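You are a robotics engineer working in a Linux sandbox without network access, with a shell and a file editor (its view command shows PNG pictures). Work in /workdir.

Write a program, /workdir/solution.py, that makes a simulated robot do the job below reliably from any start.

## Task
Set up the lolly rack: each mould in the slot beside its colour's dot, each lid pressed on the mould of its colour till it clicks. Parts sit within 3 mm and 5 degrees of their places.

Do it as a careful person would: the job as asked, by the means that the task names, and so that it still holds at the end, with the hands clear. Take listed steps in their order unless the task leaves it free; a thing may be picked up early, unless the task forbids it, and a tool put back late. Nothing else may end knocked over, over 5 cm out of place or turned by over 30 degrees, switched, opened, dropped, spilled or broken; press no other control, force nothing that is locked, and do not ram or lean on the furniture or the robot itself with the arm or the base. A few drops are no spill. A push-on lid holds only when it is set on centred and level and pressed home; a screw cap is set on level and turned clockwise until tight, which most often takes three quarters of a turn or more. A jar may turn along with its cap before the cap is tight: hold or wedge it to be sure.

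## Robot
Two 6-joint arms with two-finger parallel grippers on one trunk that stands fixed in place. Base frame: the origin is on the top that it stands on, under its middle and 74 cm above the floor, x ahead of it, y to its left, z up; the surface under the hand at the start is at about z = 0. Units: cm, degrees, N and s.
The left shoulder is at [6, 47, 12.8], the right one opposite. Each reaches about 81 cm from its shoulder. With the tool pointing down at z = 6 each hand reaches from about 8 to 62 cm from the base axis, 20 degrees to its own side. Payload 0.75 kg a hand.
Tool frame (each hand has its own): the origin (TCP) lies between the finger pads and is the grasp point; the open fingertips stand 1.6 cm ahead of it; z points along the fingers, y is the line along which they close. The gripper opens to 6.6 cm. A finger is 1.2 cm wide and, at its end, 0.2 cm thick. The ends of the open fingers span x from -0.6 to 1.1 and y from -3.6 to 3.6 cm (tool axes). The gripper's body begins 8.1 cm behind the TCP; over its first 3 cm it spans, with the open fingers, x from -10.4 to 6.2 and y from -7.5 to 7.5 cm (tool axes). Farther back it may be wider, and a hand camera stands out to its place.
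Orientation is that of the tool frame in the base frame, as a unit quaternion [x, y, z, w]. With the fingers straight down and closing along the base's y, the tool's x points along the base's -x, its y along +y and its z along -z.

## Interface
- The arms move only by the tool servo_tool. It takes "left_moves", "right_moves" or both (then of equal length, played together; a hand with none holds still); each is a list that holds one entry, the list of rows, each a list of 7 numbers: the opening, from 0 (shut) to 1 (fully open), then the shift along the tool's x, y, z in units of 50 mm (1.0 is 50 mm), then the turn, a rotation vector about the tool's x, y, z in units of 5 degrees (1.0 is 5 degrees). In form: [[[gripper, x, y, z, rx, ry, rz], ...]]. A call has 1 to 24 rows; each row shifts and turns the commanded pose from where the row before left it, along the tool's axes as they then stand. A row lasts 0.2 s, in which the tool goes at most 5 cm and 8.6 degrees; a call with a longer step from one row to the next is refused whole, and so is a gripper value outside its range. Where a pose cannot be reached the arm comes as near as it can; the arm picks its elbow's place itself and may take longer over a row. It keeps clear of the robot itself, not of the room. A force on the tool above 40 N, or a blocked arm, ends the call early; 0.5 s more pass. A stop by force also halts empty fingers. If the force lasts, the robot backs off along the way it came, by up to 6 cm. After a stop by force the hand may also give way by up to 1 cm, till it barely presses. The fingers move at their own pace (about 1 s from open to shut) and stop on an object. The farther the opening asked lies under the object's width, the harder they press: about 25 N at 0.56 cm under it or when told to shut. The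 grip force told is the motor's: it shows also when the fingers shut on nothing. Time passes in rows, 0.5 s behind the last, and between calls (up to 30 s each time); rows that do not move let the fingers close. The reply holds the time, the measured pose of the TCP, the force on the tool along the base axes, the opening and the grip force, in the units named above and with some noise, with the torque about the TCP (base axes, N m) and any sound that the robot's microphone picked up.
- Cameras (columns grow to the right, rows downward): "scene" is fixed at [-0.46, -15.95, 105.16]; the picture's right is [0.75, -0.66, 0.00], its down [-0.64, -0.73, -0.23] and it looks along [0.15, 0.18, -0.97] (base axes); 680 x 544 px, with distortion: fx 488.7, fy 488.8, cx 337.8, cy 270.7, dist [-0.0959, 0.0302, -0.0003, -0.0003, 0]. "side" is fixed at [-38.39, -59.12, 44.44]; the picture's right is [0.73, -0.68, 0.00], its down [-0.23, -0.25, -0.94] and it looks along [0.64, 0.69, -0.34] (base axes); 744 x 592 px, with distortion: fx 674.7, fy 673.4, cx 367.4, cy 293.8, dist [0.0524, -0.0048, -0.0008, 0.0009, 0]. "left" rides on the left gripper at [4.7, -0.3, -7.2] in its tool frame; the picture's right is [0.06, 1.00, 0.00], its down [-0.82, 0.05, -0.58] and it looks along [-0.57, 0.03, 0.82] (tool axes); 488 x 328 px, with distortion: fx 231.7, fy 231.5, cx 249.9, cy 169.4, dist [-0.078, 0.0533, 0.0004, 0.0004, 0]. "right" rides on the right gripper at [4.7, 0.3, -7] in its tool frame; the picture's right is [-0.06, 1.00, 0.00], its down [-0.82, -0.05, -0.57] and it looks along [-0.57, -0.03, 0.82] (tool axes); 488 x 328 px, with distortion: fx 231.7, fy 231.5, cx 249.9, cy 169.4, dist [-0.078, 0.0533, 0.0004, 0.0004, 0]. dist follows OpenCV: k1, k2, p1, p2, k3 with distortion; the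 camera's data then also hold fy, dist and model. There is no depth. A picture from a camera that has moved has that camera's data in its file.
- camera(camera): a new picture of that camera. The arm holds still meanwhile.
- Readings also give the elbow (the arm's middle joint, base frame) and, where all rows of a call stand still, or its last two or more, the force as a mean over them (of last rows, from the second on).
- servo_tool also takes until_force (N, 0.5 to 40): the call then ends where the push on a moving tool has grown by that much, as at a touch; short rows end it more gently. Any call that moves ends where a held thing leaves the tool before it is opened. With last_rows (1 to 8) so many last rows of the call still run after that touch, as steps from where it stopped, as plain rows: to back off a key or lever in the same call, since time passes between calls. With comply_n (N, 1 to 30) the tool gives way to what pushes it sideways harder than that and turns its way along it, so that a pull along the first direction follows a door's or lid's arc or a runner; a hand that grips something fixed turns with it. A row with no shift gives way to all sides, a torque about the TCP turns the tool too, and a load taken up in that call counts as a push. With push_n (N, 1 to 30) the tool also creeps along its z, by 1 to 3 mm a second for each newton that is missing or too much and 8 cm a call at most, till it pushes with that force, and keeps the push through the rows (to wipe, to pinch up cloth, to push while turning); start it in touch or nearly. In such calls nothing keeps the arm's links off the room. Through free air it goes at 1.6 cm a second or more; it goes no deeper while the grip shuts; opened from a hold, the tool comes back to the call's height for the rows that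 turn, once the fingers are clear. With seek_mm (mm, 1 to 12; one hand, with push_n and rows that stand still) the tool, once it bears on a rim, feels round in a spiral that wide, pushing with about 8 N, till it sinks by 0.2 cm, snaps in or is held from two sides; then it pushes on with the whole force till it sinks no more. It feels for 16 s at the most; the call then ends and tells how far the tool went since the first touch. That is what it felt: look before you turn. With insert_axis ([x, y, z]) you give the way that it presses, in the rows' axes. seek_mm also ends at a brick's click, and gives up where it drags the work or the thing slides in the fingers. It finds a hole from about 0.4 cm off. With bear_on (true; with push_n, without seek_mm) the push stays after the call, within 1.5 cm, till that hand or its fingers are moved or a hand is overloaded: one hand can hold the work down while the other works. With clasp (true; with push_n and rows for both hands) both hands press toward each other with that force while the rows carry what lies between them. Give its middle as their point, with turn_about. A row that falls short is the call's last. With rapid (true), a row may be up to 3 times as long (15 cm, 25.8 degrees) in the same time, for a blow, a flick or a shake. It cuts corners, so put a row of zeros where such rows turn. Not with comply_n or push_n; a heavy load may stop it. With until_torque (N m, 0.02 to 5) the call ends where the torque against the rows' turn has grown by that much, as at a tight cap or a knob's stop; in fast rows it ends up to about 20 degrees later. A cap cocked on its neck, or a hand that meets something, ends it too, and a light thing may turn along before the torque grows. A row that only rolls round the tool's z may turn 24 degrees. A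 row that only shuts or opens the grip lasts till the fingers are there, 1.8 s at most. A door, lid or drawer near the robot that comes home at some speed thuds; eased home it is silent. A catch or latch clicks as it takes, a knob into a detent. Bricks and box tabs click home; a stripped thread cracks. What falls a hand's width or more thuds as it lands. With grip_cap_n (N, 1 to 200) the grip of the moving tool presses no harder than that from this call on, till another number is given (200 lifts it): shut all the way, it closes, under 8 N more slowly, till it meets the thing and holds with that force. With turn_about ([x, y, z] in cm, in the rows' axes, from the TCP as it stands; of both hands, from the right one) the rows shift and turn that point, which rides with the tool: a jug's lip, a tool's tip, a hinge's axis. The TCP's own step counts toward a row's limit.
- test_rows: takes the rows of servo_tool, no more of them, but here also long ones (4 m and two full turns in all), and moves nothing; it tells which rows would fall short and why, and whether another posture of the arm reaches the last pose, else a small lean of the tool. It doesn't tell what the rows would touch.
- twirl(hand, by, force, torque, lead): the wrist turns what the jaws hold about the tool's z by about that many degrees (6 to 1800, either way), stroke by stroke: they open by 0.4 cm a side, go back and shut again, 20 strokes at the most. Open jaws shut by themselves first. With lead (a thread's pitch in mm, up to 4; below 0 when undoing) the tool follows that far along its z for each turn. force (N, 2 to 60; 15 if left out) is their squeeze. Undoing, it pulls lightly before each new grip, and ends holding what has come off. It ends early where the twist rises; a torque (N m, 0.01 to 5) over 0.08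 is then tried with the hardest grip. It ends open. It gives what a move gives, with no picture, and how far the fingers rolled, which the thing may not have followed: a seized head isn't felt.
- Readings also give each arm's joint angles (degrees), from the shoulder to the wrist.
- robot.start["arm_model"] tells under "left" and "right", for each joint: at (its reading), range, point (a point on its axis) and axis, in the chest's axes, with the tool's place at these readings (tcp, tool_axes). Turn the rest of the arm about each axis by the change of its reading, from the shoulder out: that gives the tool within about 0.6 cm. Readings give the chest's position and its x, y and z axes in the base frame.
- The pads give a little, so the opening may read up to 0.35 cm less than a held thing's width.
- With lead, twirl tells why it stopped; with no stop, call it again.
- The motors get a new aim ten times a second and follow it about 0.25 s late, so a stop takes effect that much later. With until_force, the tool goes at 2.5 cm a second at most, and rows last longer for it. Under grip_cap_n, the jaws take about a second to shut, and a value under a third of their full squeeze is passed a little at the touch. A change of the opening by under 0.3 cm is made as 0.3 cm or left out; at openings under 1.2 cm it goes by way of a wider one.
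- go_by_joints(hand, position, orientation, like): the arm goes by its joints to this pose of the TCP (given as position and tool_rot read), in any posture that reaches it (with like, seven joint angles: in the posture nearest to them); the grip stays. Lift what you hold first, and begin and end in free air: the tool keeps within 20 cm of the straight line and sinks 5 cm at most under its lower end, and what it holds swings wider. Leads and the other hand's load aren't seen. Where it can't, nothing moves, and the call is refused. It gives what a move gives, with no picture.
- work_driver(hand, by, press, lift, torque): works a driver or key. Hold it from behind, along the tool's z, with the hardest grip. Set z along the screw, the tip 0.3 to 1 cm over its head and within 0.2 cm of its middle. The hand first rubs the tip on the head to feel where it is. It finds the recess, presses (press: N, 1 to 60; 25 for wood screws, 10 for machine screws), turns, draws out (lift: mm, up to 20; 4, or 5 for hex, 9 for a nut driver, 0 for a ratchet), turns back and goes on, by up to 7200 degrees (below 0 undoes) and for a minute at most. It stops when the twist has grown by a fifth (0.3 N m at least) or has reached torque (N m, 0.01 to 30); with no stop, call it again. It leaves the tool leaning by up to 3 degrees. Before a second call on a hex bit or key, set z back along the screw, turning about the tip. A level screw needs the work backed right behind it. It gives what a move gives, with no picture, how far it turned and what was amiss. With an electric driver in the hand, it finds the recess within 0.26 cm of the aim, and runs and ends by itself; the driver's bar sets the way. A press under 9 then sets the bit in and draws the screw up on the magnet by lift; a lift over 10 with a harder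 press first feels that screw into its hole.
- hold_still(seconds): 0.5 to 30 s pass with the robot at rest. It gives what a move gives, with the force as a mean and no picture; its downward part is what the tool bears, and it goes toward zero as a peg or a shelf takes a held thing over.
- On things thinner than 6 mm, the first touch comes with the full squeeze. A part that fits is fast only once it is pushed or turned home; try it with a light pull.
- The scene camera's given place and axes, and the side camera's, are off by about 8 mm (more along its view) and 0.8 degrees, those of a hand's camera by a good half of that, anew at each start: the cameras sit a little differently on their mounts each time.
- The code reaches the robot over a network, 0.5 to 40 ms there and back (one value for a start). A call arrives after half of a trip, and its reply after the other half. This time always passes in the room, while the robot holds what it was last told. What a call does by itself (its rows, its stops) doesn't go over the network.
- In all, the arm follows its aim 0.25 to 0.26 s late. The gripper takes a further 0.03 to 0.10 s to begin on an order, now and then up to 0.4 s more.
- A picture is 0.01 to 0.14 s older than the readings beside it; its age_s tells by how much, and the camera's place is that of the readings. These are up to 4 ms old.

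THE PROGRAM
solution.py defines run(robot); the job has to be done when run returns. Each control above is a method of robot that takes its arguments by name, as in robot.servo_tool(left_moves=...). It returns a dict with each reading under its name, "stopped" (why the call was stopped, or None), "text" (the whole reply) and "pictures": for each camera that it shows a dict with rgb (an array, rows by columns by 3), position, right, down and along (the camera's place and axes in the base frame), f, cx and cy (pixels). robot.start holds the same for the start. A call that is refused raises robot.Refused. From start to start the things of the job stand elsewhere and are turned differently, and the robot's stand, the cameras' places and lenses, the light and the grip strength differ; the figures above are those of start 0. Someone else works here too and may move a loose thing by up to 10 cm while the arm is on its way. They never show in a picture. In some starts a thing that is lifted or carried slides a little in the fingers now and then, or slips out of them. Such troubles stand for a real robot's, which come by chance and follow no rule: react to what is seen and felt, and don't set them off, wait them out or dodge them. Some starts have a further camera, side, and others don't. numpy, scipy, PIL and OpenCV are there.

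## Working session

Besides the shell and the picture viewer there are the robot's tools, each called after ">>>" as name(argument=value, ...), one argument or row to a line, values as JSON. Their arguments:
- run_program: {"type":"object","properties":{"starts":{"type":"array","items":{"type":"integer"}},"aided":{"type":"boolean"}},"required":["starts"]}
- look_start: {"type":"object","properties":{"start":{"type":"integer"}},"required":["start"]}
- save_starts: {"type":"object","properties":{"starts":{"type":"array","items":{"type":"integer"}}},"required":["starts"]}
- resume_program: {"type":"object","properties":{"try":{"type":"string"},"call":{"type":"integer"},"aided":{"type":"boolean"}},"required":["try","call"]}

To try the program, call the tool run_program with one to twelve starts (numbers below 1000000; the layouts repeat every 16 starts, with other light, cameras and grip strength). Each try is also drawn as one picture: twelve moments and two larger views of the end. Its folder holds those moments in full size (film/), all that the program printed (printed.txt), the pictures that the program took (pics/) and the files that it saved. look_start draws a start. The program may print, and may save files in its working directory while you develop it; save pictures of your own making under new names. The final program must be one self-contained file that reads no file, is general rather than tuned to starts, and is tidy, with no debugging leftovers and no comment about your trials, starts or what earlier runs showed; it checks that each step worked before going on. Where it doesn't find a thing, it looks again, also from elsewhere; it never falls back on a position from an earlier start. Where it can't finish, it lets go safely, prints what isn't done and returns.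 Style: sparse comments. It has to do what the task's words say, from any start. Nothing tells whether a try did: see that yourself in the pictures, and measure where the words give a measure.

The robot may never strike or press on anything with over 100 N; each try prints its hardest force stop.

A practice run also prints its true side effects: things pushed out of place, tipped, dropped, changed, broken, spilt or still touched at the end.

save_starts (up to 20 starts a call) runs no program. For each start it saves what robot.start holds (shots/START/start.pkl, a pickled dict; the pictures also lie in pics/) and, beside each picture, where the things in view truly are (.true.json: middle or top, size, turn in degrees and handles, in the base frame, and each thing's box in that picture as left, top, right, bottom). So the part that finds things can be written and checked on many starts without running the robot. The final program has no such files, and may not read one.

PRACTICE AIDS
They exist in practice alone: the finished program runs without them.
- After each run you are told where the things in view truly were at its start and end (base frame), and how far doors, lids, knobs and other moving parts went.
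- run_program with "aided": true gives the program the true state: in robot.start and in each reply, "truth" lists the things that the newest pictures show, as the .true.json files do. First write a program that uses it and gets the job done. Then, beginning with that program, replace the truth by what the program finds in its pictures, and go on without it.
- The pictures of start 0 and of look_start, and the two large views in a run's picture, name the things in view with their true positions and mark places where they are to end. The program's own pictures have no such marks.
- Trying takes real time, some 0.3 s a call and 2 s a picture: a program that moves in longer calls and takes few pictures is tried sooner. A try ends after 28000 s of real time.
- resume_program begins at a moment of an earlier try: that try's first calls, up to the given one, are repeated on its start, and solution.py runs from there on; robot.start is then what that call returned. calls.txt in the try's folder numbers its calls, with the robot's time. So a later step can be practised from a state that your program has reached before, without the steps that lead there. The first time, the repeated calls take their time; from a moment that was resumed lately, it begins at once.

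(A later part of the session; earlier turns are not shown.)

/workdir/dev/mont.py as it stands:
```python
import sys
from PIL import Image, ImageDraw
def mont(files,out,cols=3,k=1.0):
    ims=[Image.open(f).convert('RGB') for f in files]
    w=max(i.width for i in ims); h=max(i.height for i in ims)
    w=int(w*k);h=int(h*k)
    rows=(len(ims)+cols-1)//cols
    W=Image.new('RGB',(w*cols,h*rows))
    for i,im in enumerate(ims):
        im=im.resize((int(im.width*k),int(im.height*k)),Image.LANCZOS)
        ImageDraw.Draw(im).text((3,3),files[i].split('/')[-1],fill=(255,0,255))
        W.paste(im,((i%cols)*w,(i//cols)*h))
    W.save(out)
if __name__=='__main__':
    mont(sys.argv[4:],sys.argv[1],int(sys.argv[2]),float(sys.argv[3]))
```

```bash
cd /workdir && cat dev/harness.py dev/q.sh dev/r.sh dev/build.py dev/ed.py dev/replay.py; ls dev runs | head -80
```

```text
"""Development wrapper: logs the steps and saves overlays."""
import sys,time,pickle,os,functools,traceback
sys.path[:0]=['/workdir/src','/workdir/dev']
import job,find,vision
from job import *
from dv import draw,true_pose,named
np.set_printoptions(suppress=True,linewidth=200,precision=2)
S={'calls':0,'job':None,'view':None,'marks':[],'n':0}
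TR={}
def tru(p):
    c,t=TR.get(str(p),(-1,None))[:2]
    return 'true %s yaw %s tilt %s'%(t['centre'],t['yaw'],t['tilt']) if c==S['calls'] else ''
def P(*a): print('[%d %.0fs]'%(S['calls'],S['job'].world.link.reply.get('clock',0)),*a,flush=True)
def deg(d): return np.r_[d[:3],np.degrees(d[3:])]
def flush():
    v=S['view']
    if v is not None and S['marks']:
        k=2 if v.name!='scene' else 1
        im=cv2.resize(np.clip(v.rgb*1.15,0,255).astype(np.uint8),None,fx=k,fy=k,interpolation=cv2.INTER_CUBIC)
        for uv,shown in S['marks']:
            for p,s in zip(uv,shown):
                if abs(p).max()<2000: cv2.circle(im,tuple(((p+.5)*k-.5).round().astype(int)),k-1,(255,0,255) if s else (0,255,255),-1)
        os.makedirs('ov',exist_ok=True); cv2.imwrite('ov/%03d_%s.jpg'%(v.call,v.name),im[...,::-1],[1,88])
    S['marks']=[]
def mark(v,shape,T):
    if v is not S['view']: return
    pts,uv,n=rack_lines(v,T) if shape is RACK else along_loop(v,apply(T,PAGE),5) if shape is LEAFLET else outline(v,shape.at(T),3)
    S['marks'].append((uv,v.shows(pts)))
def wrap(cls,name,after=None,before=None):
    f=getattr(cls,name)
    @functools.wraps(f)
    def g(self,*a,**k):
        c=before(self,*a,**k) if before else None
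        r=f(self,*a,**k)
        if after: after(self,r,c,*a,**k)
        return r
    setattr(cls,name,g)
def gname(g): return '%s%s%d'%('H' if g.head else 'T','x' if g.across else 'y',g.pitch)
def after_call(s,r,c,name,**k):
    for t in r.get('truth') or []:
        o=TR.get(t['name']); th=named(S['job'].world).get(t['name'])
        if o and th and not th.arm and norm(np.subtract(o[1]['centre'],t['centre']))>0.45 and o[2]==th.home and not o[3]: P('   !!MOVED',t['name'],o[1]['centre'],'->',t['centre'],t['yaw'],t['tilt'])
        TR[t['name']]=(S['calls'],t,th and th.home,th and bool(th.arm))
    if r.get('stopped'): P('   STOPPED',r['stopped'])
    for l in r['text'].splitlines():
        if l.startswith('heard'): P('   ',l)
def before_call(s,name,**k): S['calls']+=1
wrap(Link,'call',after_call,before_call)
def state():
    W=S['job'].world
    return dict(x=W.calibration.x.copy(),P=W.calibration.P.copy(),dots=W.dots,reply={k:v for k,v in W.link.reply.items() if k!='truth'},
        things=[(None if t.T is None else t.T.copy(),t.home,t.arm and t.arm.hand) for t in (W.rack,W.holder,W.leaflet,*W.parts)],
        grips={h:a.grip for h,a in W.arms.items()})
def after_look(s,v,c,name):
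    flush(); S['view']=v; v.call=S['calls']
    if name!='scene':
        W=s.world; d=deg(offset(W.arms[name].T@W.calibration.mount(name),v.T))
        pass
    os.makedirs('st',exist_ok=True); pickle.dump(state(),open('st/%03d.pkl'%v.call,'wb'))
wrap(Finder,'look',after_look)
LF={}
_init=Fit.__init__
def finit(self,*a,**k): _init(self,*a,**k); LF['f']=self
Fit.__init__=finit
def after_rack(s,r,c,v,*a):
    f=LF['f']; mark(v,RACK,s.world.rack.T if r else f.T)
    P('   rack',v.name,r,'share %.2f n %d'%(f.share,f.matched),'moved',deg(offset(c,f.T)))
wrap(Finder,'see_rack',after_rack,lambda s,v,*a:s.world.calibration.expect(v)[0])
def after_fix(s,r,c,v,t,w): mark(v,t.shape,t.T); (v.name!='scene' or not r) and P('  ',t.shape.name,r,'share %.2f'%LF['f'].share,deg(offset(c,t.T)))
wrap(Finder,'see_fixture',after_fix,lambda s,v,t,w:t.T.copy())
def after_follow(s,r,c,v,p,*a,**k):
    if sys._getframe(2).f_code.co_name in('take','fit','refresh_around'):
        mark(v,p.shape,r[1]); P('   see',p,'q %.2f'%r[0],deg(offset(c,r[1])),tru(p) if sys._getframe(2).f_code.co_name=='fit' else '')
wrap(Finder,'follow',after_follow,lambda s,v,p,*a,**k:p.T.copy())
def after_loc(s,r,c,v,p):
    if p.T is not None: mark(v,p.shape,p.T)
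    P('   locate',p,'q %.2f'%r,p.T is not None and (p.middle,round(between(p.T[:3,2],Z))),c is not None and p.T is not None and round(p.shape.apart(c,p.T),2),tru(p))
wrap(Finder,'locate',after_loc,lambda s,v,p:p.T)
def after_held(s,r,c,v,a):
    mark(v,a.part.shape,a.T@a.grip); P('   held',a.part,'q %.2f'%r,'w %.2f'%a.width,'change',deg(offset(c,a.grip)),'vs',gname(a.grasp),deg(offset(inv(a.grasp.T),a.grip)),tru(a.part))
wrap(Finder,'see_held',after_held,lambda s,v,a:a.grip.copy())
def after_survey(s,v,c):
    W=s.world; v.blockers=TABLE
    for t in W.things():
        if t is not W.rack: mark(v,t.shape,t.T)
    P('survey',' '.join('%s%s:%s'%(p.colour[0],p.shape.name[0],'?' if p.T is None else '%.0f,%.0f/%d'%(*p.middle[:2],between(p.T[:3,2],Z))) for p in W.parts if not p.home),[t.shape.name for t in (W.rack,W.holder,W.leaflet) if t.T is None] or '')
wrap(Finder,'survey',after_survey)
def after_plan(s,r,c,p,t=None): P('plan',p,r and ' > '.join('%s %s %s%s'%(k,a.hand[0].upper(),gname(g),' roll%d+%.1f'%d if k=='pick' and any(d) else '') if k!='fit' else 'fit' for k,a,g,d in r))
wrap(Planner,'plan',after_plan)
wrap(Arm,'set_jaws',lambda s,r,c,o: o==0 and P('   shut %.2f'%r))
def after_lean(s,r,c,T,pt,n): P('   lean',n,'F',s.force,'off',deg(offset(T,s.T)),'h %.2f'%((s.T@s.grip)[2,3]-S['job'].world.seat(s.part.colour)[2,3]))
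wrap(Arm,'lean',after_lean)
def after_straight(s,r,c,T,*a,**k):
    if sys._getframe(2).f_code.co_name in('lower','leave'): P('   down z %.1f'%T[2,3],'F',s.force,'off',deg(offset(T,s.T)))
wrap(Arm,'straight',after_straight)
def after_settle(s,r,c,T,within,point=np.zeros(3),**k):
    if S['calls']>c[0]: P('   settle',S['calls']-c[0],'calls',c[1],'->',deg(offset(T@pose(p=point),s.T@pose(p=point))))
wrap(Arm,'settle',after_settle,lambda s,T,within,point=np.zeros(3),**k:(S['calls'],offset(T@pose(p=point),s.T@pose(p=point))[:3]))
def run(robot):
    pickle.dump({k:v for k,v in robot.start.items()},open('start.pkl','wb'))
    t=time.time(); S['job']=J=Job(robot)
    try: J.run()
    finally:
        flush(); P('END real %.0fs cpu %.0fs'%(time.time()-t,time.process_time()),'setbacks',sum(p.setbacks for p in J.world.parts))
#!/bin/bash
grep -E "Setback|MOVED|STOPPED|plan|in place|While|no way|heard|shut|END|Error|Traceback" /workdir/runs/$1_start$2/printed.txt | cut -c1-${3:-170} | uniq -f2
#!/bin/bash
awk -F'[][ ]' -v a=$3 -v b=$4 '{if($1==""){n=$2}} n>=a && n<=b' /workdir/runs/$1_start$2/printed.txt | cut -c1-${5:-200} | sed 's/  */ /g'
import re
out=''
for f in 'geo shapes kin vision calib arm world plan find job'.split():
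    s=open('/workdir/src/%s.py'%f).read()
    s=re.sub(r'^from \w+ import \*\n+','',s)
    out+=('' if not out else '\n\n')+s.rstrip()+'\n'
open('/workdir/final.py','w').write(out)
print(len(out.splitlines()),max(map(len,out.splitlines())))
def sub(f,a,b,n=1):
    f='/workdir/src/'+f+'.py'
    s=open(f).read(); assert s.count(a)>=1,(f,a); assert n==0 or s.count(a)==1,(f,a,s.count(a)); open(f,'w').write(s.replace(a,b))
def between(f,a,b,new):
    f='/workdir/src/'+f+'.py'
    s=open(f).read(); i=s.index(a); j=s.index(b,i) if b else len(s); open(f,'w').write(s[:i]+new+s[j:])
from dv import *
from job import *
import glob,os
def load(run,call,s="*"):
    d=glob.glob('/workdir/runs/%03d_start%s'%(run,s))[0]
    st=pickle.load(open(d+'/start.pkl','rb')); J=Job(Fake(st)); W=J.world
    s=pickle.load(open(d+'/st/%03d.pkl'%call,'rb'))
    W.calibration.x,W.calibration.P,W.dots=s["x"],s["P"],s["dots"]; W.link.note(s["reply"])
    for t,(T,home,hand) in zip((W.rack,W.holder,W.leaflet,*W.parts),s['things']):
        t.T,t.home=T,home
        if hand: W.arms[hand].hold(t,s['grips'][hand])
    k=sorted(int(x[:-4]) for x in os.listdir(d+'/st')).index(call)
    f=sorted((x for x in glob.glob(d+'/pics/*.png') if '/000_' not in x),key=lambda x:int(x.split('/')[-1].split('_')[0]))[k]; name=f.split('_')[-1][:-4]
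    data=json.load(open(f[:-4]+'.json')); data['rgb']=cv2.imread(f)[...,::-1]
    data=data.get('camera',data) if isinstance(data.get('camera'),dict) else data
    v=View(name,data); v.T=W.calibration.camera(v)
    if name in HANDS: W.link.tools[name]=v.given@inv(W.calibration.mounts[name])
    return J,W,v
import re
def lines(run,s,pat):
    return [(int(m[1]),l.rstrip()) for l in open('/workdir/runs/%03d_start%s/printed.txt'%(run,s)) if (m:=re.match(r'\[(\d+) ',l)) and re.search(pat,l)]
dev:
__pycache__
a.png
b.png
build.py
col.py
dv.py
ed.py
ex.py
f1.py
f2.py
fi1.py
fr1.py
gr1.py
harness.py
ho1.py
ih1.py
ih10.py
ih11.py
ih12.py
ih13.py
ih14.py
ih15.py
ih2.py
ih3.py
ih4.py
ih5.py
ih6.py
ih7.py
ih8.py
ih9.py
j1.py
j2.py
k1.py
mont.py
pl1.py
pl2.py
pl3.py
pl4.py
pl5.py
q.sh
r.sh
replay.py
rk1.py
rk2.py
rk3.py
rk4.py
scene0.png
scene1.png
scene2.png
scene3.png
se1.py
se2.py
se3.py
se4.py
se5.py
sh1.py
sh2.py
simple.py
tk.py
truth.py
w1.py
z1.py

runs:
002_start3
003_start11
004_start3
005_start3
007_start11
008_start3
009_start3
010_start3
011_start3
012_start3
013_start3
014_start0
014_start3
015_start1
015_start10
```

```bash
cd /workdir && dev/q.sh 017 38 140 | head -90
```

```text
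[37 77s] plan blue mould pick L Hx7 > fit
[51 103s]    shut 5.05
[53 106s] plan blue mould fit
The blue mould is in place.
[76 140s] plan green mould pick L Hy0 > fit
[88 158s]    shut 2.62
[90 161s] plan green mould fit
The green mould is in place.
[113 195s] plan yellow mould pick L Hy7 > set down R Hy7 > fit
[129 217s]    shut 2.62
[131 220s] plan yellow mould set down R Hy7 > fit
[138 233s] plan yellow mould pick R Hy7 > fit
[156 261s]    shut 2.62
[158 264s] plan yellow mould fit
The yellow mould is in place.
[181 298s] plan red mould pick L Hy0 > set down R Hy7 > fit
[184 304s] plan red mould pick L Hx14 > fit
[195 319s]    shut 5.05
[197 322s] plan red mould fit
The red mould is in place.
[240 384s] plan blue lid pick R Tx90 roll13+0.0 > hand over L Hx14 > fit
[243 392s] plan blue lid pick R Tx-75 > hand over L Hx14 > fit
[258 415s]    shut 0.81
[260 418s] plan blue lid hand over L Hx14 > fit
[273 442s]    shut 1.89
[277 450s] plan blue lid fit
[291 470s]     heard: snap
The blue lid is in place.
[299 481s] plan green lid None
There is no way to bring the green lid home for now.
[302 484s] plan yellow lid pick R Tx75 > hand over L Hx28 > fit
[344 544s]    shut 0.78
[346 546s] plan yellow lid hand over L Hx28 > fit
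[357 565s]    shut 1.89
[361 573s] plan yellow lid fit
[386 606s]     heard: snap
[387 607s]    !!MOVED yellow mould [25.8, -9.1, 5.0] -> [25.9, -9.2, 5.6] -172.0 2
[388 608s]    !!MOVED yellow mould [25.9, -9.2, 5.6] -> [25.9, -9.1, 5.0] -172.0 0
The yellow lid is in place.
[394 618s] plan red lid pick R Tx-120 > hand over L Hx21 > fit
[408 634s]    shut 0.89
[410 637s] plan red lid hand over L Hx21 > fit
[428 662s]    shut 1.89
[432 670s] plan red lid fit
Setback with the red lid: it does not go home.
[518 803s] plan red lid fit
[538 836s]     heard: snap
The red lid is in place.
[547 848s] plan green lid pick R Hx-45 roll0+0.4 > fit
[561 866s]    !!MOVED green lid [39.7, -33.6, 1.8] -> [40.5, -32.7, 1.8] -38.0 103
[565 870s]    shut 1.65
[567 873s] plan green lid fit
[594 917s]     heard: snap
The green lid is in place.
[603 929s] END real 1001s cpu 76s setbacks 2
```

```bash
cd /workdir && dev/r.sh 017 46 320 385 170 | head -90
```

```text
[321 518s] see green lid q 0.85 [ 0.02 1.7 3. -14.54 1.9 -1. ] 
[323 524s] settle 1 calls [-0.08 -0.01 0.27] -> [-0.07 -0.04 0.05 -0.45 -0.22 0.08]
[324 524s] see green lid q 0.52 [-0.19 -0.34 0.12 8.21 -2.17 0.82] 
[327 529s] settle 2 calls [-0.06 0.04 0.32] -> [-0.05 0.07 -0.02 -0.84 -0.3 -0.26]
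[328 529s] see green lid q 0.52 [-0. -0.21 0.34 0.96 0.42 -0.09] 
[331 533s] settle 2 calls [-0.07 -0.05 0.29] -> [-0.01 -0.03 -0.09 -0.81 0.12 -0.52]
[332 533s] see green lid q 0.55 [-0.08 -0.06 0. -1.03 0.02 0.58] 
[337 540s] settle 4 calls [-0.06 0.02 0.33] -> [-0.02 -0.06 0. -0.91 0.08 -0.36]
[338 540s] see green lid q 0.41 [-0.03 -0.21 0.16 0.16 -1.19 -1.18] 
Setback with the green lid: it was lost from sight.
[347 558s] held green lid q 0.74 w 0.20 change [ -0.6 -0.06 -3.33 -0.63 -42.68 1.11] vs Ty90 [-0.05 -0.02 0.1 -2.04 0.3 0.64] true [27.6, 52.0, 31.4] yaw -1
[349 559s] rack scene True share 1.00 n 192 moved [ 0.02 0.01 0.02 -0.01 0.02 -0.01]
[349 559s] survey gl:28,52/90 yl:20,-30/103 rl:38,-37/102 
[349 559s] plan green lid hand over R Hy-7 > fit
[351 564s] held green lid q 0.63 w 0.20 change [ 0.77 0.07 3.23 -1.68 33.75 0.01] vs Ty120 [ 0.2 0.04 1.39 -3. 4.06 2.05] true [22.2, -8.2, 19.0] yaw 84.0 ti
[353 569s] see green lid q 0.84 [ 0.17 1.74 3.04 -8.64 5.27 -0.99] 
[356 576s] settle 2 calls [-0.07 -0.05 0.21] -> [-0. -0.1 0.02 -0.29 0.1 -0.42]
[357 576s] see green lid q 0.59 [-0.02 -0.58 0.53 3.86 2.07 -1.45] 
[365 588s] settle 7 calls [-0.01 0.03 0.33] -> [ 0.13 0.08 -0.03 -1.4 -0.96 -1.88]
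[366 588s] see green lid q 0.55 [-0.19 -0.43 0.48 9.9 -7.04 1.89] 
[368 591s] see green lid q 0.49 [-0.01 -0.38 0.15 3.23 1.84 1.2 ] 
[370 594s] settle 1 calls [ 0.07 -0.01 0.32] -> [-0.06 -0.1 -0. -0.13 0.12 -0.55]
[371 594s] see green lid q 0.28 [-0.31 -0.33 0.23 10.22 -8.35 -0.78] 
Setback with the green lid: it was lost from sight.
[380 612s] held green lid q 0.75 w 0.20 change [ -1.25 -0.02 -2.98 2.84 -33.75 -0.68] vs Ty90 [-0.53 0.03 0.36 -0.75 0.3 0.34] true [27.7, 52.0, 31.5] yaw -1
[382 613s] rack scene True share 1.00 n 192 moved [-0. 0. 0.02 -0.01 0.02 -0. ]
[382 613s] survey gl:29,52/90 yl:20,-30/103 rl:38,-37/102 
[382 613s] plan green lid hand over R Hy-7 > fit
[384 619s] held green lid q 0.55 w 0.20 change [ 0.26 -0.04 -0.16 -1.86 -0.61 0.36] vs Ty90 [-0.27 -0.02 0.2 -2.62 -0.31 0.69] true [22.3, -7.6, 19.0] yaw 86.0 til
```

```bash
cd /workdir && dev/r.sh 017 46 290 322 190; dev/r.sh 017 46 384 400 190; python3 dev/mont.py dev/a.png 3 0.55 $(ls runs/017_start46/ov/{31[0-9],32[0-9],338,347,351,353,371}_*.jpg 2>/dev/null| head -12); ls runs/017_start46/ov | tr '\n' ' ' | cut -c1-3000 | grep -o '3[0-9][0-9]_[a-z]*' | tr '\n' ' '
```

```text
[291 472s] locate green lid q 0.98 (array([ 47.36, -37.88, 1.58]), 102) 0.31 true [46.9, -37.8, 1.8] yaw 88.0 tilt 103
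[291 472s] holder True share 1.00 [-0.12 0.08 -0.02 -0.06 0.04 -0.19]
[291 472s] leaflet False share 1.00 [0. 0. 0. 0. 0. 0.]
[291 472s] see red lid q 0.76 [-0.16 0.05 0.31 -0.05 -0.01 0.29] 
[291 472s] plan green lid pick R Hx90 > hand over L Ty90 > hand over R Hy-7 > fit
[294 476s] see green lid q 0.91 [-0.03 0.01 0.03 0.01 -0.15 0.12] 
[294 476s] holder False share 1.00 [0. 0. 0. 0. 0. 0.]
[294 476s] leaflet False share 1.00 [0. 0. 0. 0. 0. 0.]
[294 476s] see red lid q 0.00 [0. 0. 0. 0. 0. 0.] 
[296 478s] see green lid q 0.92 [ 0. 0.02 -0.03 0.03 -0.17 0.02] 
[298 480s] see green lid q 0.88 [ 0.02 -0. -0.05 0.07 0.06 -0.04] 
[299 481s] shut 1.67
[301 484s] held green lid q 0.84 w 1.67 change [-0.01 -0.07 0.04 -0.4 -0.1 0.36] vs Hx90 [ 0.05 -0.03 -0.07 -0.44 -0.17 0.39] true [47.0, -37.9, 12.9] yaw 88.0 tilt 103
[301 484s] plan green lid hand over L Ty90 > hand over R Hy-7 > fit
[303 487s] held green lid q 0.84 w 1.67 change [-0.01 0. 0.01 -0.11 -0.02 -0.19] vs Hx90 [ 0.05 -0.03 -0.06 -0.55 -0.19 0.2 ] true [29.4, -12.7, 18.5] yaw 63.0 tilt 115
[306 493s] see green lid q 0.88 [-0.04 -0.23 0.05 -0.09 0.27 1.45] 
[308 497s] settle 1 calls [ 0.1 0.04 -0.27] -> [ 0.01 -0.08 0.01 0.25 -0.12 -0.03]
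[309 497s] see green lid q 0.93 [ 0.03 -0.02 0. 0.95 0.06 -0.77] 
[311 498s] see green lid q 0.86 [-0.02 0.05 0.09 -0.16 0.26 -0.45] 
[312 500s] shut 0.22
[315 503s] held green lid q 0.75 w 0.20 change [-0.29 0.06 0.18 -0.66 0.29 -0.12] vs Ty90 [-0.3 0.02 0.23 -0.51 1.02 0.17] true [29.5, -12.8, 18.6] yaw 63.0 tilt 114
[316 507s] plan green lid hand over R Hy-7 > fit
[318 512s] held green lid q 0.60 w 0.20 change [ 0.84 0.01 3.21 -0.65 41.97 -0.08] vs Ty140 [-0.85 0.04 0.45 -0.84 -7.01 0.68] true [22.2, -8.0, 19.1] yaw 86.0 tilt 46
[321 518s] see green lid q 0.85 [ 0.02 1.7 3. -14.54 1.9 -1. ] 
[384 619s] held green lid q 0.55 w 0.20 change [ 0.26 -0.04 -0.16 -1.86 -0.61 0.36] vs Ty90 [-0.27 -0.02 0.2 -2.62 -0.31 0.69] true [22.3, -7.6, 19.0] yaw 86.0 tilt 47
[386 623s] see green lid q 0.90 [ 0.17 0.27 0.07 -0.41 1.95 -2.17] 
[388 626s] settle 1 calls [-0.12 0.09 0.11] -> [-0.13 -0.02 0.03 -0.39 -0.1 0.13]
[389 626s] see green lid q 0.89 [ 0.02 0.08 -0.05 1.83 -0.98 0.38] 
[391 630s] settle 1 calls [-0.16 0.04 0.05] -> [ 0.02 -0.04 0.05 0.03 0.14 0.19]
[392 630s] see green lid q 0.86 [-0. 0.02 0.05 -0.01 1. 0.32] 
[394 633s] settle 1 calls [-0.11 0.08 0.08] -> [-0.05 -0.09 -0.01 -0.23 0.19 0.11]
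[395 633s] see green lid q 0.88 [ 0.02 -0.01 0.02 -0.8 -0.53 -0.51] 
[396 634s] shut 1.08
[399 637s] held green lid q 0.84 w 1.08 change [ 0. -0. 0.07 -0.35 0.01 -0.3 ] vs Hy-7 [-0.09 -0.06 0.08 0.54 0.49 -0.35] true [22.3, -7.6, 19.2] yaw 87.0 tilt 47
301_right 303_right 306_left 309_left 311_left 315_left 318_left 321_right 324_right 328_right 332_right 338_right 347_left 349_scene 351_left 353_right 357_right 366_right 368_right 371_right 380_left 382_scene 384_left 386_right 389_right 392_right 395_right 399_right 
```

View /workdir/dev/a.png

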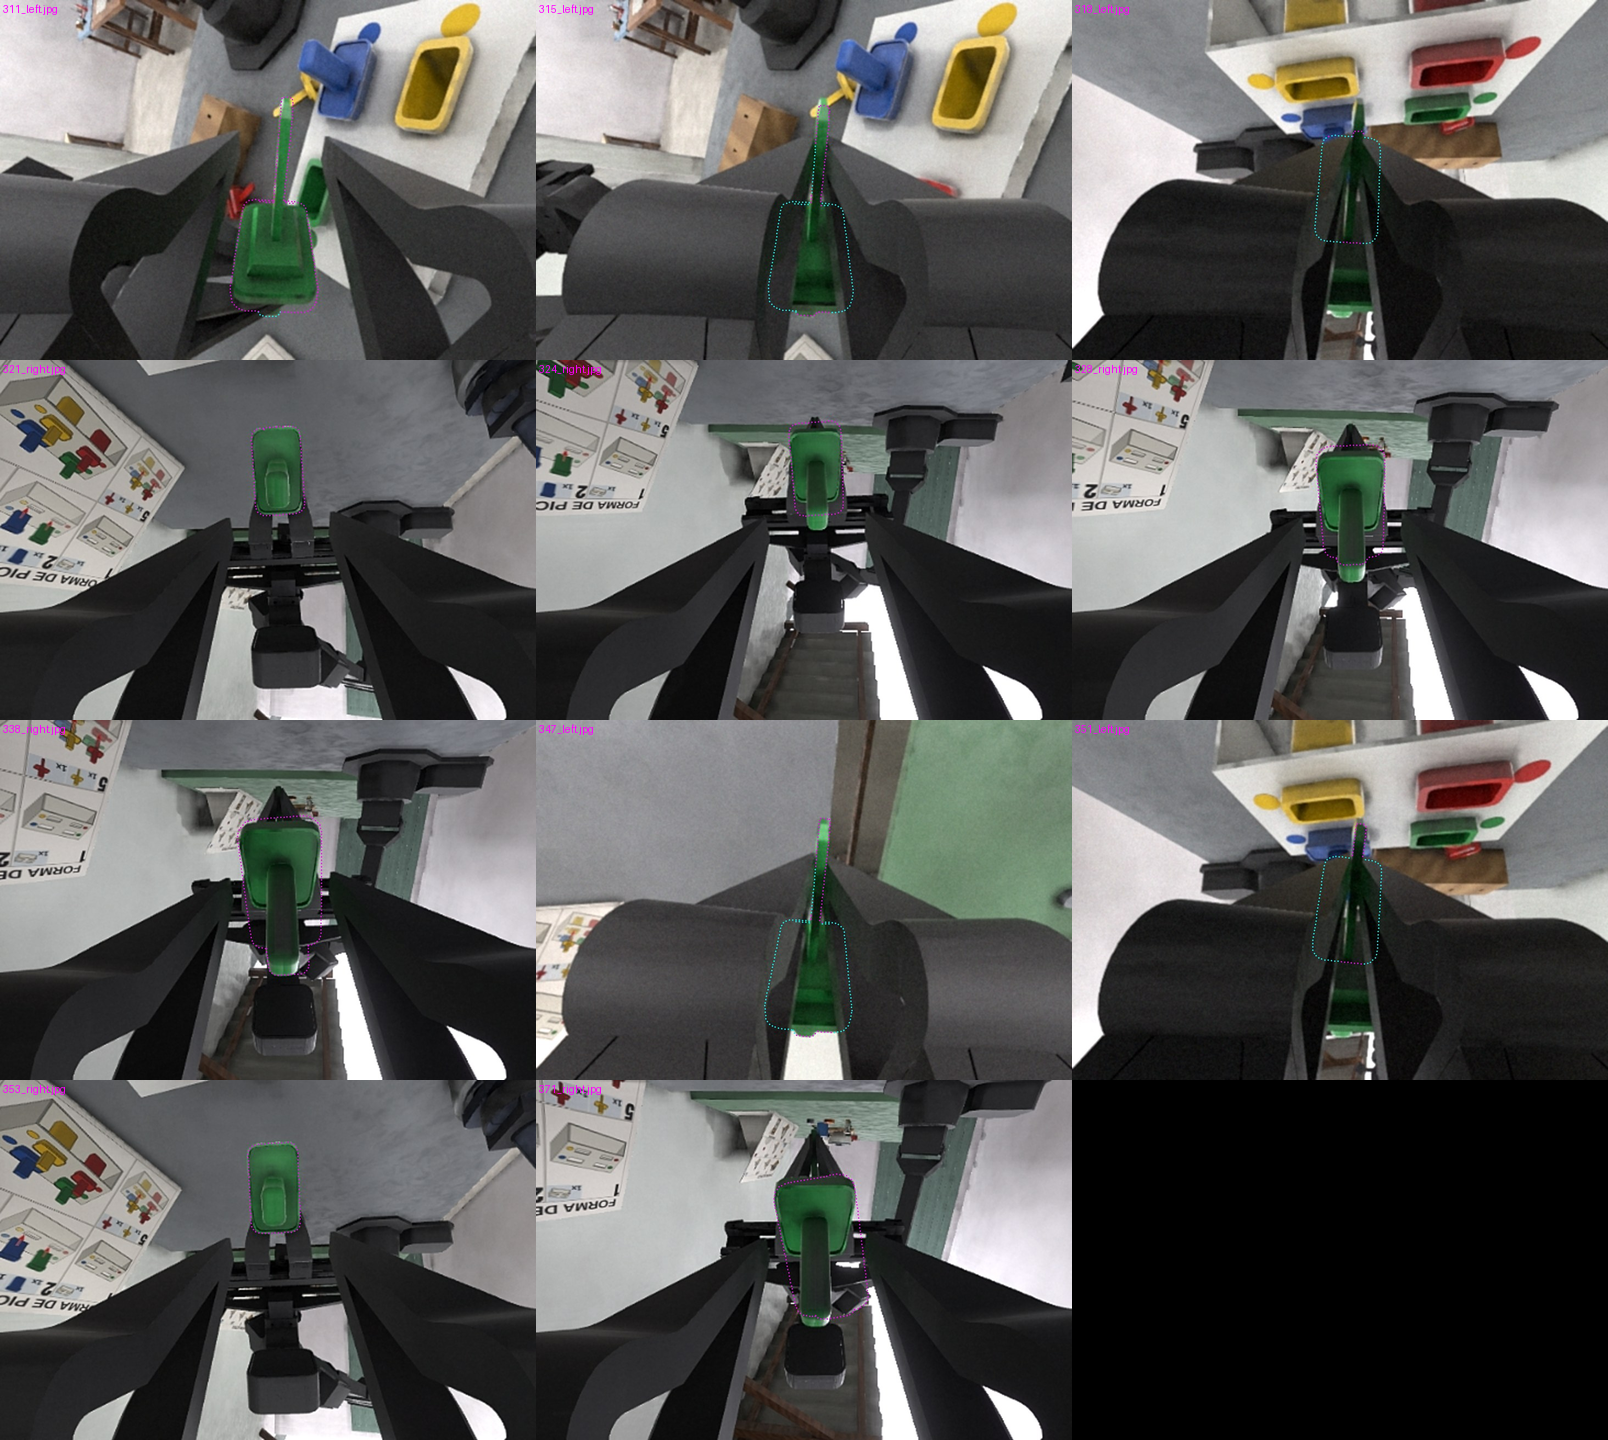

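```bash
cd /workdir && python3 - <<'E'
import re,glob
for f in sorted(glob.glob('runs/01[67]_start*/printed.txt')):
    for l in open(f):
        m=re.search(r'held (\w+ \w+) q ([\d.]+) w ([\d.]+) change \[(.*?)\] vs (\S+)',l)
        if m:
            c=list(map(float,m[4].split()))
            if max(map(abs,c[3:]))>9 or max(map(abs,c[:3]))>1.0: print(f[5:16],l.split(']')[0],m[1],m[2],m[5],[round(x,1) for x in c])
E
dev/r.sh 017 38 370 392 170; dev/r.sh 017 38 547 566 170
```

```text
016_start12 [385 612s blue lid 0.78 Tx90 [-0.0, 0.2, 0.1, 12.0, -0.9, -0.6]
016_start21 [511 740s yellow lid 0.79 Tx-120 [-0.3, -0.0, -0.1, 5.8, -13.1, 1.2]
016_start21 [659 940s red lid 0.79 Tx-120 [-0.4, 0.1, -0.1, 7.0, -17.7, 1.1]
016_start22 [330 517s blue lid 0.83 Tx140 [0.8, 0.4, 2.0, 11.4, 40.7, -6.9]
016_start22 [332 523s blue lid 0.77 Tx140 [1.1, -0.3, -1.1, 4.2, 4.6, -0.0]
016_start7/ [425 632s blue lid 0.77 Tx105 [-0.0, -0.1, 0.1, -11.3, -0.9, 2.8]
016_start9/ [187 304s blue lid 0.68 Tx-75 [0.1, -0.0, -0.0, -11.2, 3.8, 5.4]
017_start36 [237 404s blue lid 0.83 Tx140 [-0.9, 0.1, 1.1, -0.9, -3.2, -1.0]
017_start36 [288 479s green lid 0.82 Tx90 [0.0, 0.1, -0.0, 11.0, 0.1, 0.1]
017_start38 [573 887s green lid 0.52 Hx-36 [-0.2, 0.2, 2.5, -2.0, 9.8, 1.2]
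017_start38 [577 893s green lid 0.77 Hx-45 [0.2, -0.1, -2.7, 1.8, -9.5, -0.8]
017_start40 [460 718s yellow lid 0.70 Hx21 [0.2, 0.0, 1.1, 0.5, 2.4, 1.2]
017_start43 [532 771s green lid 0.75 Hx105 [0.1, -0.1, 0.2, -9.1, -0.0, 0.6]
017_start44 [268 431s blue lid 0.75 Tx90 [-0.1, -0.1, 0.0, 22.8, -0.7, 0.3]
017_start44 [447 692s yellow lid 0.65 Ty-75 [0.6, 0.3, 0.1, -0.7, 13.9, 0.2]
017_start46 [318 512s green lid 0.60 Ty140 [0.8, 0.0, 3.2, -0.7, 42.0, -0.1]
017_start46 [347 558s green lid 0.74 Ty90 [-0.6, -0.1, -3.3, -0.6, -42.7, 1.1]
017_start46 [351 564s green lid 0.63 Ty120 [0.8, 0.1, 3.2, -1.7, 33.8, 0.0]
017_start46 [380 612s green lid 0.75 Ty90 [-1.2, -0.0, -3.0, 2.8, -33.8, -0.7]
[376 594s] settle 7 calls [ 0.02 -0.28 0.25] -> [-0.04 -0.02 0.13 0.68 0.64 -0.45]
[377 594s] rack left True share 0.85 n 66 moved [-0.09 0.13 0.06 -0.07 0.04 -0.02]
[377 594s] held yellow lid q 0.66 w 1.89 change [-0. -0. 0.03 0.35 -0. 0.81] vs Hx28 [ 0.01 -0.07 0.15 0.35 1.15 0.72] true [25.8, -9.1, 10.3] yaw -172.0 
[378 595s] down z 13.0 F [-0.6 3.7 -1. ] off [ 0.01 0.01 0.3 -0.04 -0.05 -0.4 ]
[379 597s] lean 5 F [0.02 0.07 0.2 ] off [ 0.08 0.03 0.19 0.01 -0.02 0.01] h 0.59
[380 598s] lean 9 F [ 0.52 -1.64 1.18] off [ 0.01 0.15 -0.02 0.34 0.17 0.05] h 0.38
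[381 599s] lean 13 F [ 0.98 -4.16 3.91] off [ 0.01 0.16 -0.03 0.42 0.1 0.06] h 0.35
[382 601s] lean 17 F [ 1.97 -5.02 4.51] off [-0.01 0.17 -0.14 0.51 -0.1 0.18] h 0.21
[383 602s] lean 21 F [ 2.08 -5.58 8.33] off [-0. 0.14 -0.05 0.52 0. -0. ] h 0.16
[384 603s] lean 25 F [ 1.82 -4.36 10.3 ] off [-0. 0.11 -0.11 0.61 0.11 0.05] h 0.05
[385 605s] lean 29 F [ 2.62 -5.71 13.91] off [-0. 0.11 -0.01 0.61 0.11 0.06] h 0.04
[386 606s] heard: snap
[386 606s] lean 33 F [ 3.25 -8.53 19.32] off [ 0.04 0.09 -0.08 0.59 0.08 -0.02] h -0.05
[387 607s] !!MOVED yellow mould [25.8, -9.1, 5.0] -> [25.9, -9.2, 5.6] -172.0 2
[387 607s] lean 0 F [-0.48 1.09 -0.82] off [ 0.04 -0.06 0.53 0.02 -0.17 -0.05] h 0.49
[388 608s] !!MOVED yellow mould [25.9, -9.2, 5.6] -> [25.9, -9.1, 5.0] -172.0 0
[390 611s] rack left True share 0.97 n 68 moved [ 0.08 0.14 -0.08 0.34 0.56 -0.04]
[390 611s] see yellow lid q 0.76 [-0.03 0.1 -0.02 1.97 0.41 -0.01] true [25.9, -9.1, 8.9] yaw -172.0 tilt 0
The yellow lid is in place.
[547 848s] rack scene True share 1.00 n 137 moved [-0.02 -0.01 0.05 0.03 -0.05 0.03]
[547 848s] survey gl:40,-34/103 
[547 848s] plan green lid pick R Hx-45 roll0+0.4 > fit
[550 855s] locate green lid q 0.88 (array([ 40.25, -34.67, 1.55]), 102) 0.68 true [39.7, -33.6, 1.8] yaw -35.0 tilt 103
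[550 855s] holder False share 0.91 [0. 0. 0. 0. 0. 0.]
[550 855s] leaflet False share 0.36 [0. 0. 0. 0. 0. 0.]
[550 855s] plan green lid pick R Hx-45 roll0+0.4 > fit
[553 858s] see green lid q 0.85 [ 0.1 0.08 -0.04 -0.07 -0.03 -0.12] 
[553 858s] holder False share 0.68 [0. 0. 0. 0. 0. 0.]
[553 858s] leaflet False share 0.27 [0. 0. 0. 0. 0. 0.]
[555 860s] see green lid q 0.76 [ 0.26 0.27 -0.08 -0.03 0.09 -0.24] 
[557 863s] settle 1 calls [-0.03 0.18 -0.02] -> [ 0.08 0.01 0.04 0.17 -0.13 -0.26]
[558 863s] see green lid q 0.79 [-0.14 -0.09 -0.03 -0.06 0.05 0.72] 
[560 865s] see green lid q 0.51 [ 0.93 1.18 0.16 -0.13 0.3 -2.34] 
[561 866s] !!MOVED green lid [39.7, -33.6, 1.8] -> [40.5, -32.7, 1.8] -38.0 103
[563 869s] settle 2 calls [0.33 0.06 0.02] -> [ 0.1 0.26 -0.16 -0.2 0.21 -0.08]
[564 869s] see green lid q 0.55 [ 0.07 0.25 -0.1 -0.19 -0.15 5. ] 
[565 870s] shut 1.65
```

```bash
cd /workdir && dev/r.sh 017 38 432 520 150 | grep -E "down|lean|Setback|settle" | head -50; grep -h "down z" runs/017_start*/printed.txt | python3 -c "
import sys,re,numpy as np
v=np.array([[float(x) for x in re.search(r'F \[(.*?)\] off \[(.*?)\]',l).expand(r'\1 \2').split()] for l in sys.stdin])
print(len(v),np.percentile(v[:,5],[0,1,5,25,50,75,95,99,100]))
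for r in v[v[:,5]>0.42]: print(r[:6])
"
```

```text
[436 679s] down z 18.4 F [-0.9 3.6 -0.5] off [-0.03 -0.08 0.25 -0.08 -0.06 0.16]
[437 681s] down z 17.5 F [ 0.8 -2.4 0.1] off [-0.05 0.07 -0.03 0.09 -0.07 0.07]
[438 683s] down z 14.5 F [ 0.1 -0.9 0.3] off [-0.15 0.06 -0.32 0.23 0.11 -0.06]
[446 693s] settle 7 calls [-0.1 -0.03 0.39] -> [ 0.01 0. -0.25 -4.25 -1.28 0.19]
[454 704s] settle 7 calls [ 0.07 0.04 -0.2 ] -> [-0.05 -0.1 -0.14 -3.68 -0.08 -0.11]
[462 713s] settle 7 calls [-0.04 -0.11 -0.15] -> [-0.03 0.07 0.02 -2.16 -0.81 0.18]
[464 715s] down z 12.8 F [-0.9 4.1 0.8] off [-0.02 0.06 0.23 -0.24 -0.09 0. ]
[465 716s] lean 5 F [-0.91 2.44 -0.13] off [-0.01 0.09 0.31 -0.09 0.08 0.07] h 0.71
[466 717s] lean 9 F [-0.93 3.31 0.93] off [-0.01 0.13 0.23 0.08 0.1 0.15] h 0.63
[467 719s] lean 13 F [-0.94 0.88 5.76] off [0. 0.12 0.22 0.08 0.1 0.15] h 0.62
[468 720s] lean 0 F [-0.04 -0.07 -0.09] off [ 0.01 0.01 0.03 0.09 0.07 -0.09] h 0.65
[476 739s] down z 19.0 F [ 1. -4.9 0.8] off [-0.02 0.04 -0.03 0.09 0.09 0.06]
[477 741s] down z 18.1 F [ 0.9 -0.3 0.1] off [-0.01 0.01 -0.1 0.1 -0.23 0.1 ]
[478 743s] down z 15.1 F [-1.2 4.7 -1.5] off [-0.07 0.02 0.42 -0.09 -0.05 -0.14]
[485 751s] settle 5 calls [-0.09 0.03 0.01] -> [-0.06 0. 0.11 0.12 -0.12 0.04]
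[487 753s] down z 13.8 F [ 1. -3.7 3. ] off [-0.04 0.02 0.12 -0.08 0.07 -0.02]
[488 754s] lean 5 F [ 0.34 -2.24 2.97] off [-0.05 0.03 0.03 -0.07 -0.12 -0.15] h 0.43
[489 756s] lean 9 F [ 0.12 -0.29 6.18] off [-0.07 0.13 0.06 0.26 -0.08 -0.07] h 0.46
[490 757s] lean 13 F [ 0.98 -2.95 7.53] off [-0.08 0.15 0.06 0.34 -0.19 -0.22] h 0.46
[491 758s] lean 17 F [ 0.89 -2.34 9.2 ] off [-0.08 0.15 0.04 0.42 -0.11 -0.23] h 0.44
[492 760s] lean 21 F [ 0.41 -1.99 12.27] off [-0.08 0.16 0.05 0.33 -0. -0.08] h 0.45
[493 761s] lean 25 F [ 0.42 -1.15 14.82] off [-0.08 0.17 0.05 0.34 -0.03 -0.24] h 0.45
[494 762s] lean 29 F [ 0.52 -2.72 17.55] off [-0.09 0.18 0.05 0.42 -0.11 -0.23] h 0.44
[495 764s] lean 33 F [ 1.5 -4.96 23.34] off [-0.08 0.18 0.05 0.33 -0. -0.08] h 0.45
[496 765s] lean 37 F [ 0.98 -3.08 23.46] off [-0.06 0.21 0.04 0.41 0.08 -0.09] h 0.44
[497 766s] lean 41 F [ 1.78 -8.7 30.02] off [-0.05 0.19 0.04 0.33 -0. -0.08] h 0.44
[498 768s] lean 45 F [ 1.67 -9.27 34.7 ] off [-0.04 0.21 0.04 0.33 0.15 -0.11] h 0.44
[499 769s] lean 0 F [-0.19 0.99 -0.07] off [ 0.02 0.04 0.06 -0.02 0.17 0.06] h 0.50
[507 787s] down z 19.3 F [-0.7 3.2 -1.4] off [-0.08 -0.06 0.12 -0.1 0.08 0.06]
[508 789s] down z 18.4 F [-1.1 4.9 -2.4] off [-0.07 -0.11 0.07 -0.07 -0.13 -0.16]
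[509 791s] down z 15.4 F [-0.5 0.1 0.9] off [ 0.01 -0.03 0.5 -0.27 -0.21 0.11]
Setback with the red lid: it does not go home.
501 [-1.18 -0.77 -0.53 -0.22 -0.04  0.08  0.26  0.5   0.71]
[-1.7  -5.3  -2.4   0.1   0.1   0.51]
[1.4  4.3  2.1  0.22 0.02 0.69]
[-0.3  -1.6  -1.    0.03 -0.02  0.71]
[ 1.4  -1.6   0.7  -0.1  -0.12  0.45]
[-0.5   0.1   0.9   0.01 -0.03  0.5 ]
[-1.1   2.4  -0.5   0.06 -0.04  0.51]
[-0.6   0.4   0.1   0.03  0.08  0.6 ]
```

```bash
cd /workdir && cat src/kin.py src/calib.py
```

```text
from shapes import *


def tool_pose(reply, hand):
    return pose(Rotation.from_quat(reply[hand + "_tool_rot"]).as_matrix(), reply[hand + "_position"])


class Kinematics:
    """A six-joint arm with a spherical wrist. Joints, in degrees: heading, upper arm from the upright,
    elbow, forearm roll, wrist bend, tool spin. Only elbow-up postures with a bent wrist are used."""

    def __init__(self, start, hand):
        model, chest = start["arm_model"][hand], pose(np.array(start["chest axes"]).T, start["chest position"])
        at, limits = np.array(model["at"]), np.array(model["range"])
        points = apply(chest, model["point"])
        self.shoulder, elbow, wrist = points[1], points[3], points[5]
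        self.upper, self.fore = norm(elbow - self.shoulder), norm(wrist - elbow)
        self.hand = norm(apply(chest, model["tcp"]) - wrist)
        out = np.cross(chest[:3, :3] @ model["axis"][1], Z)
        upper, fore = (math.degrees(math.atan2(v @ out, v[2])) for v in (elbow - self.shoulder, wrist - elbow))
        self.limits = np.array([(-135, 135), limits[1] + upper - at[1], (8, limits[3][1] + fore - upper - at[3]),
                                (-140, 140), (14, limits[5][1]), limits[6]], float)
        self.base = placed(pose(p=self.shoulder * (1, 1, 0)), ARM_BASE)

    @staticmethod
    def link(heading, lean):
        """The axes of a link: under it, to its side and along it."""
        out = np.cos(heading) * X + np.sin(heading) * Y
        return (out * np.cos(lean) - Z * np.sin(lean), np.cos(heading) * Y - np.sin(heading) * X,
                out * np.sin(lean) + Z * np.cos(lean))

    def frames(self, q):
        """The poses of the upper arm, the forearm and the tool, and the axis of the wrist's bend."""
        heading, upper, bow, roll, bend, spin = np.moveaxis(np.radians(q), -1, 0)[..., None]
        first = pose(np.stack(self.link(heading, upper), -1), self.shoulder)
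        under, side, along = self.link(heading, upper + bow)
        elbow = self.shoulder + self.upper * first[..., :3, 2]
        pin = side * np.cos(roll) - under * np.sin(roll)
        toward = under * np.cos(roll) + side * np.sin(roll)
        z = along * np.cos(bend) + toward * np.sin(bend)
        across = toward * np.cos(bend) - along * np.sin(bend)
        axes = np.stack([across * np.cos(spin) + pin * np.sin(spin), pin * np.cos(spin) - across * np.sin(spin), z], -1)
        return (first, pose(np.stack([under, side, along], -1), elbow),
                pose(axes, elbow + self.fore * along + self.hand * z), pin)

    def forward(self, q):
        return self.frames(q)[2]

    def levers(self, q, point, force):
        """The torque about each joint of a force at a point of the tool."""
        first, second, T, pin = self.frames(q)
        wrist = T[:3, 3] - self.hand * T[:3, 2]
        origins = np.array([self.shoulder, self.shoulder, second[:3, 3], wrist, wrist, wrist])
        axes = np.array([Z, first[:3, 1], first[:3, 1], second[:3, 2], pin, T[:3, 2]])
        return (np.cross(apply(T, point) - origins, force) * axes).sum(1)

    def load(self, q):
        """The lever of the hand's weight about each joint, in units of 40 cm."""
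        return self.levers(q, -8 * Z, -Z) / 40

    def joints(self, T):
        """The posture for a tool pose, whatever the limits; stretched out where the pose is too far."""
        z = T[..., :3, 2]
        w = T[..., :3, 3] - self.hand * z - self.shoulder
        d = np.clip(norm(w), 1.0, self.upper + self.fore - 1e-6)
        heading, slope = np.arctan2(w[..., 1], w[..., 0]), np.arctan2(norm(w[..., :2]), w[..., 2])
        upper = slope - np.arccos((self.upper ** 2 + d * d - self.fore ** 2) / (2 * self.upper * d))
        fore = slope + np.arccos((self.fore ** 2 + d * d - self.upper ** 2) / (2 * self.fore * d))
        under, side, along = self.link(heading[..., None], fore[..., None])
        roll = np.arctan2((z * side).sum(-1), (z * under).sum(-1))
        pin = side * np.cos(roll)[..., None] - under * np.sin(roll)[..., None]
        spin = np.arctan2((pin * T[..., :3, 0]).sum(-1), (pin * T[..., :3, 1]).sum(-1))
        return np.degrees(np.stack([heading, upper, fore - upper, roll, np.radians(between(z, along)), spin], -1))

    def room(self, q):
        """Degrees left to the nearest limit; a wrist that nears the shoulder's axis counts as one."""
        out = self.upper * np.sin(np.radians(q[..., 1])) + self.fore * np.sin(np.radians(q[..., 1] + q[..., 2]))
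        return np.minimum(np.minimum(q - self.limits[:, 0], self.limits[:, 1] - q).min(-1), 3 * (out - 6))

    def strain(self, T):
        """A cost for poses near the limits or the end of the reach, infinite for those too near."""
        q = self.joints(T)
        room = self.room(q)
        cost = 2 * ramp(room, 22, 6) ** 2 + 3 * ramp(q[..., 2], 48, 16) ** 2 + (q[..., 3] / 120) ** 2 + (q[..., 5] / 220) ** 2
        return np.where(room > 6, cost, np.inf)
from vision import *


class Calibration:
    """A Kalman filter over what the readings leave out: each arm's joint offsets and sag, each camera's
    mount, and the place of the rack, which serves as the target."""

    JOINTS = np.radians([0.6, 1.0, 1.2, 2.2, 2.5, 2.2, 1.0, 1.0, 0.8])
    MOUNT = np.r_[[0.3] * 3, np.radians([0.3] * 3)]
    SCENE = np.r_[0.6, 0.6, 1.0, np.radians([0.6] * 3)]
    FIRST = {"left": 0, "right": 15, "scene": 30}
    TARGET = slice(36, 39)

    def __init__(self, start):
        self.arms = {h: Kinematics(start, h) for h in HANDS}
        self.mounts = {h: inv(tool_pose(start, h)) @ View(h, start["pictures"][h]).given for h in HANDS}
        self.x = np.zeros(39)
        self.P = np.diag(np.r_[self.JOINTS, self.MOUNT, self.JOINTS, self.MOUNT, self.SCENE, 1, 1, 1] ** 2)

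    def rack(self, x=None):
        x, y, yaw = (self.x if x is None else x)[self.TARGET]
        return flat(x, y, math.degrees(yaw), RACK_TOP)

    def set_rack(self, T, within):
        self.x[self.TARGET] = T[0, 3], T[1, 3], math.radians(yaw_of(T))
        self.P[self.TARGET, :] = self.P[:, self.TARGET] = 0
        self.P[self.TARGET, self.TARGET] = np.diag([within, within, within / 15]) ** 2

    def let_rack_drift(self, by):
        self.P[self.TARGET, self.TARGET] += np.diag([by, by, by / 10]) ** 2

    def slack(self, hand, q, x):
        """True less read joint angles."""
        own = x[self.FIRST[hand]:][:9]
        return np.degrees(own[:6] + self.arms[hand].load(q) * (0, own[6], own[7], own[8], own[8], 0))

    def true(self, hand, read, x=None):
        q = self.arms[hand].joints(read)
        return self.arms[hand].forward(q + self.slack(hand, q, self.x if x is None else x))

    def reading(self, hand, q):
        """The joint readings at which the arm truly has the posture q."""
        return q - self.slack(hand, q, self.x)

    def mount(self, hand, x=None):
        return nudged(self.mounts[hand], (self.x if x is None else x)[self.FIRST[hand] + 9:][:6])

    def camera(self, view, x=None):
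        x = self.x if x is None else x
        if view.name == "scene":
            return nudged(view.given, x[30:36])
        return self.true(view.name, view.given @ inv(self.mounts[view.name]), x) @ self.mount(view.name, x)

    def expect(self, view):
        """Where the rack should appear in the view, the slopes of that pose, and its covariance."""
        def predict(x):
            return view.T @ inv(self.camera(view, x)) @ self.rack(x)
        H, now, first = np.zeros((6, len(self.x))), predict(self.x), self.FIRST[view.name]
        for i in [*range(first, first + (6 if view.name == "scene" else 15)), 36, 37, 38]:
            H[:, i] = offset(now, predict(self.x + 1e-4 * np.eye(len(self.x))[i])) / 1e-4
        return now, H, H @ self.P @ H.T

    def see_rack(self, view, found):
        """Takes in a fit of the rack, unless it is too far from what is believed."""
        expected, H, S = self.expect(view)
        S = S + np.linalg.inv(found.information + np.linalg.inv(spread(5, 20))) + spread(0.1, 0.2)
        miss = offset(expected, found.T)
        if miss @ np.linalg.solve(S, miss) > 30:
            return False
        K = self.P @ H.T @ np.linalg.inv(S)
        self.x, self.P = self.x + K @ miss, self.P - K @ S @ K.T
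        return True
```

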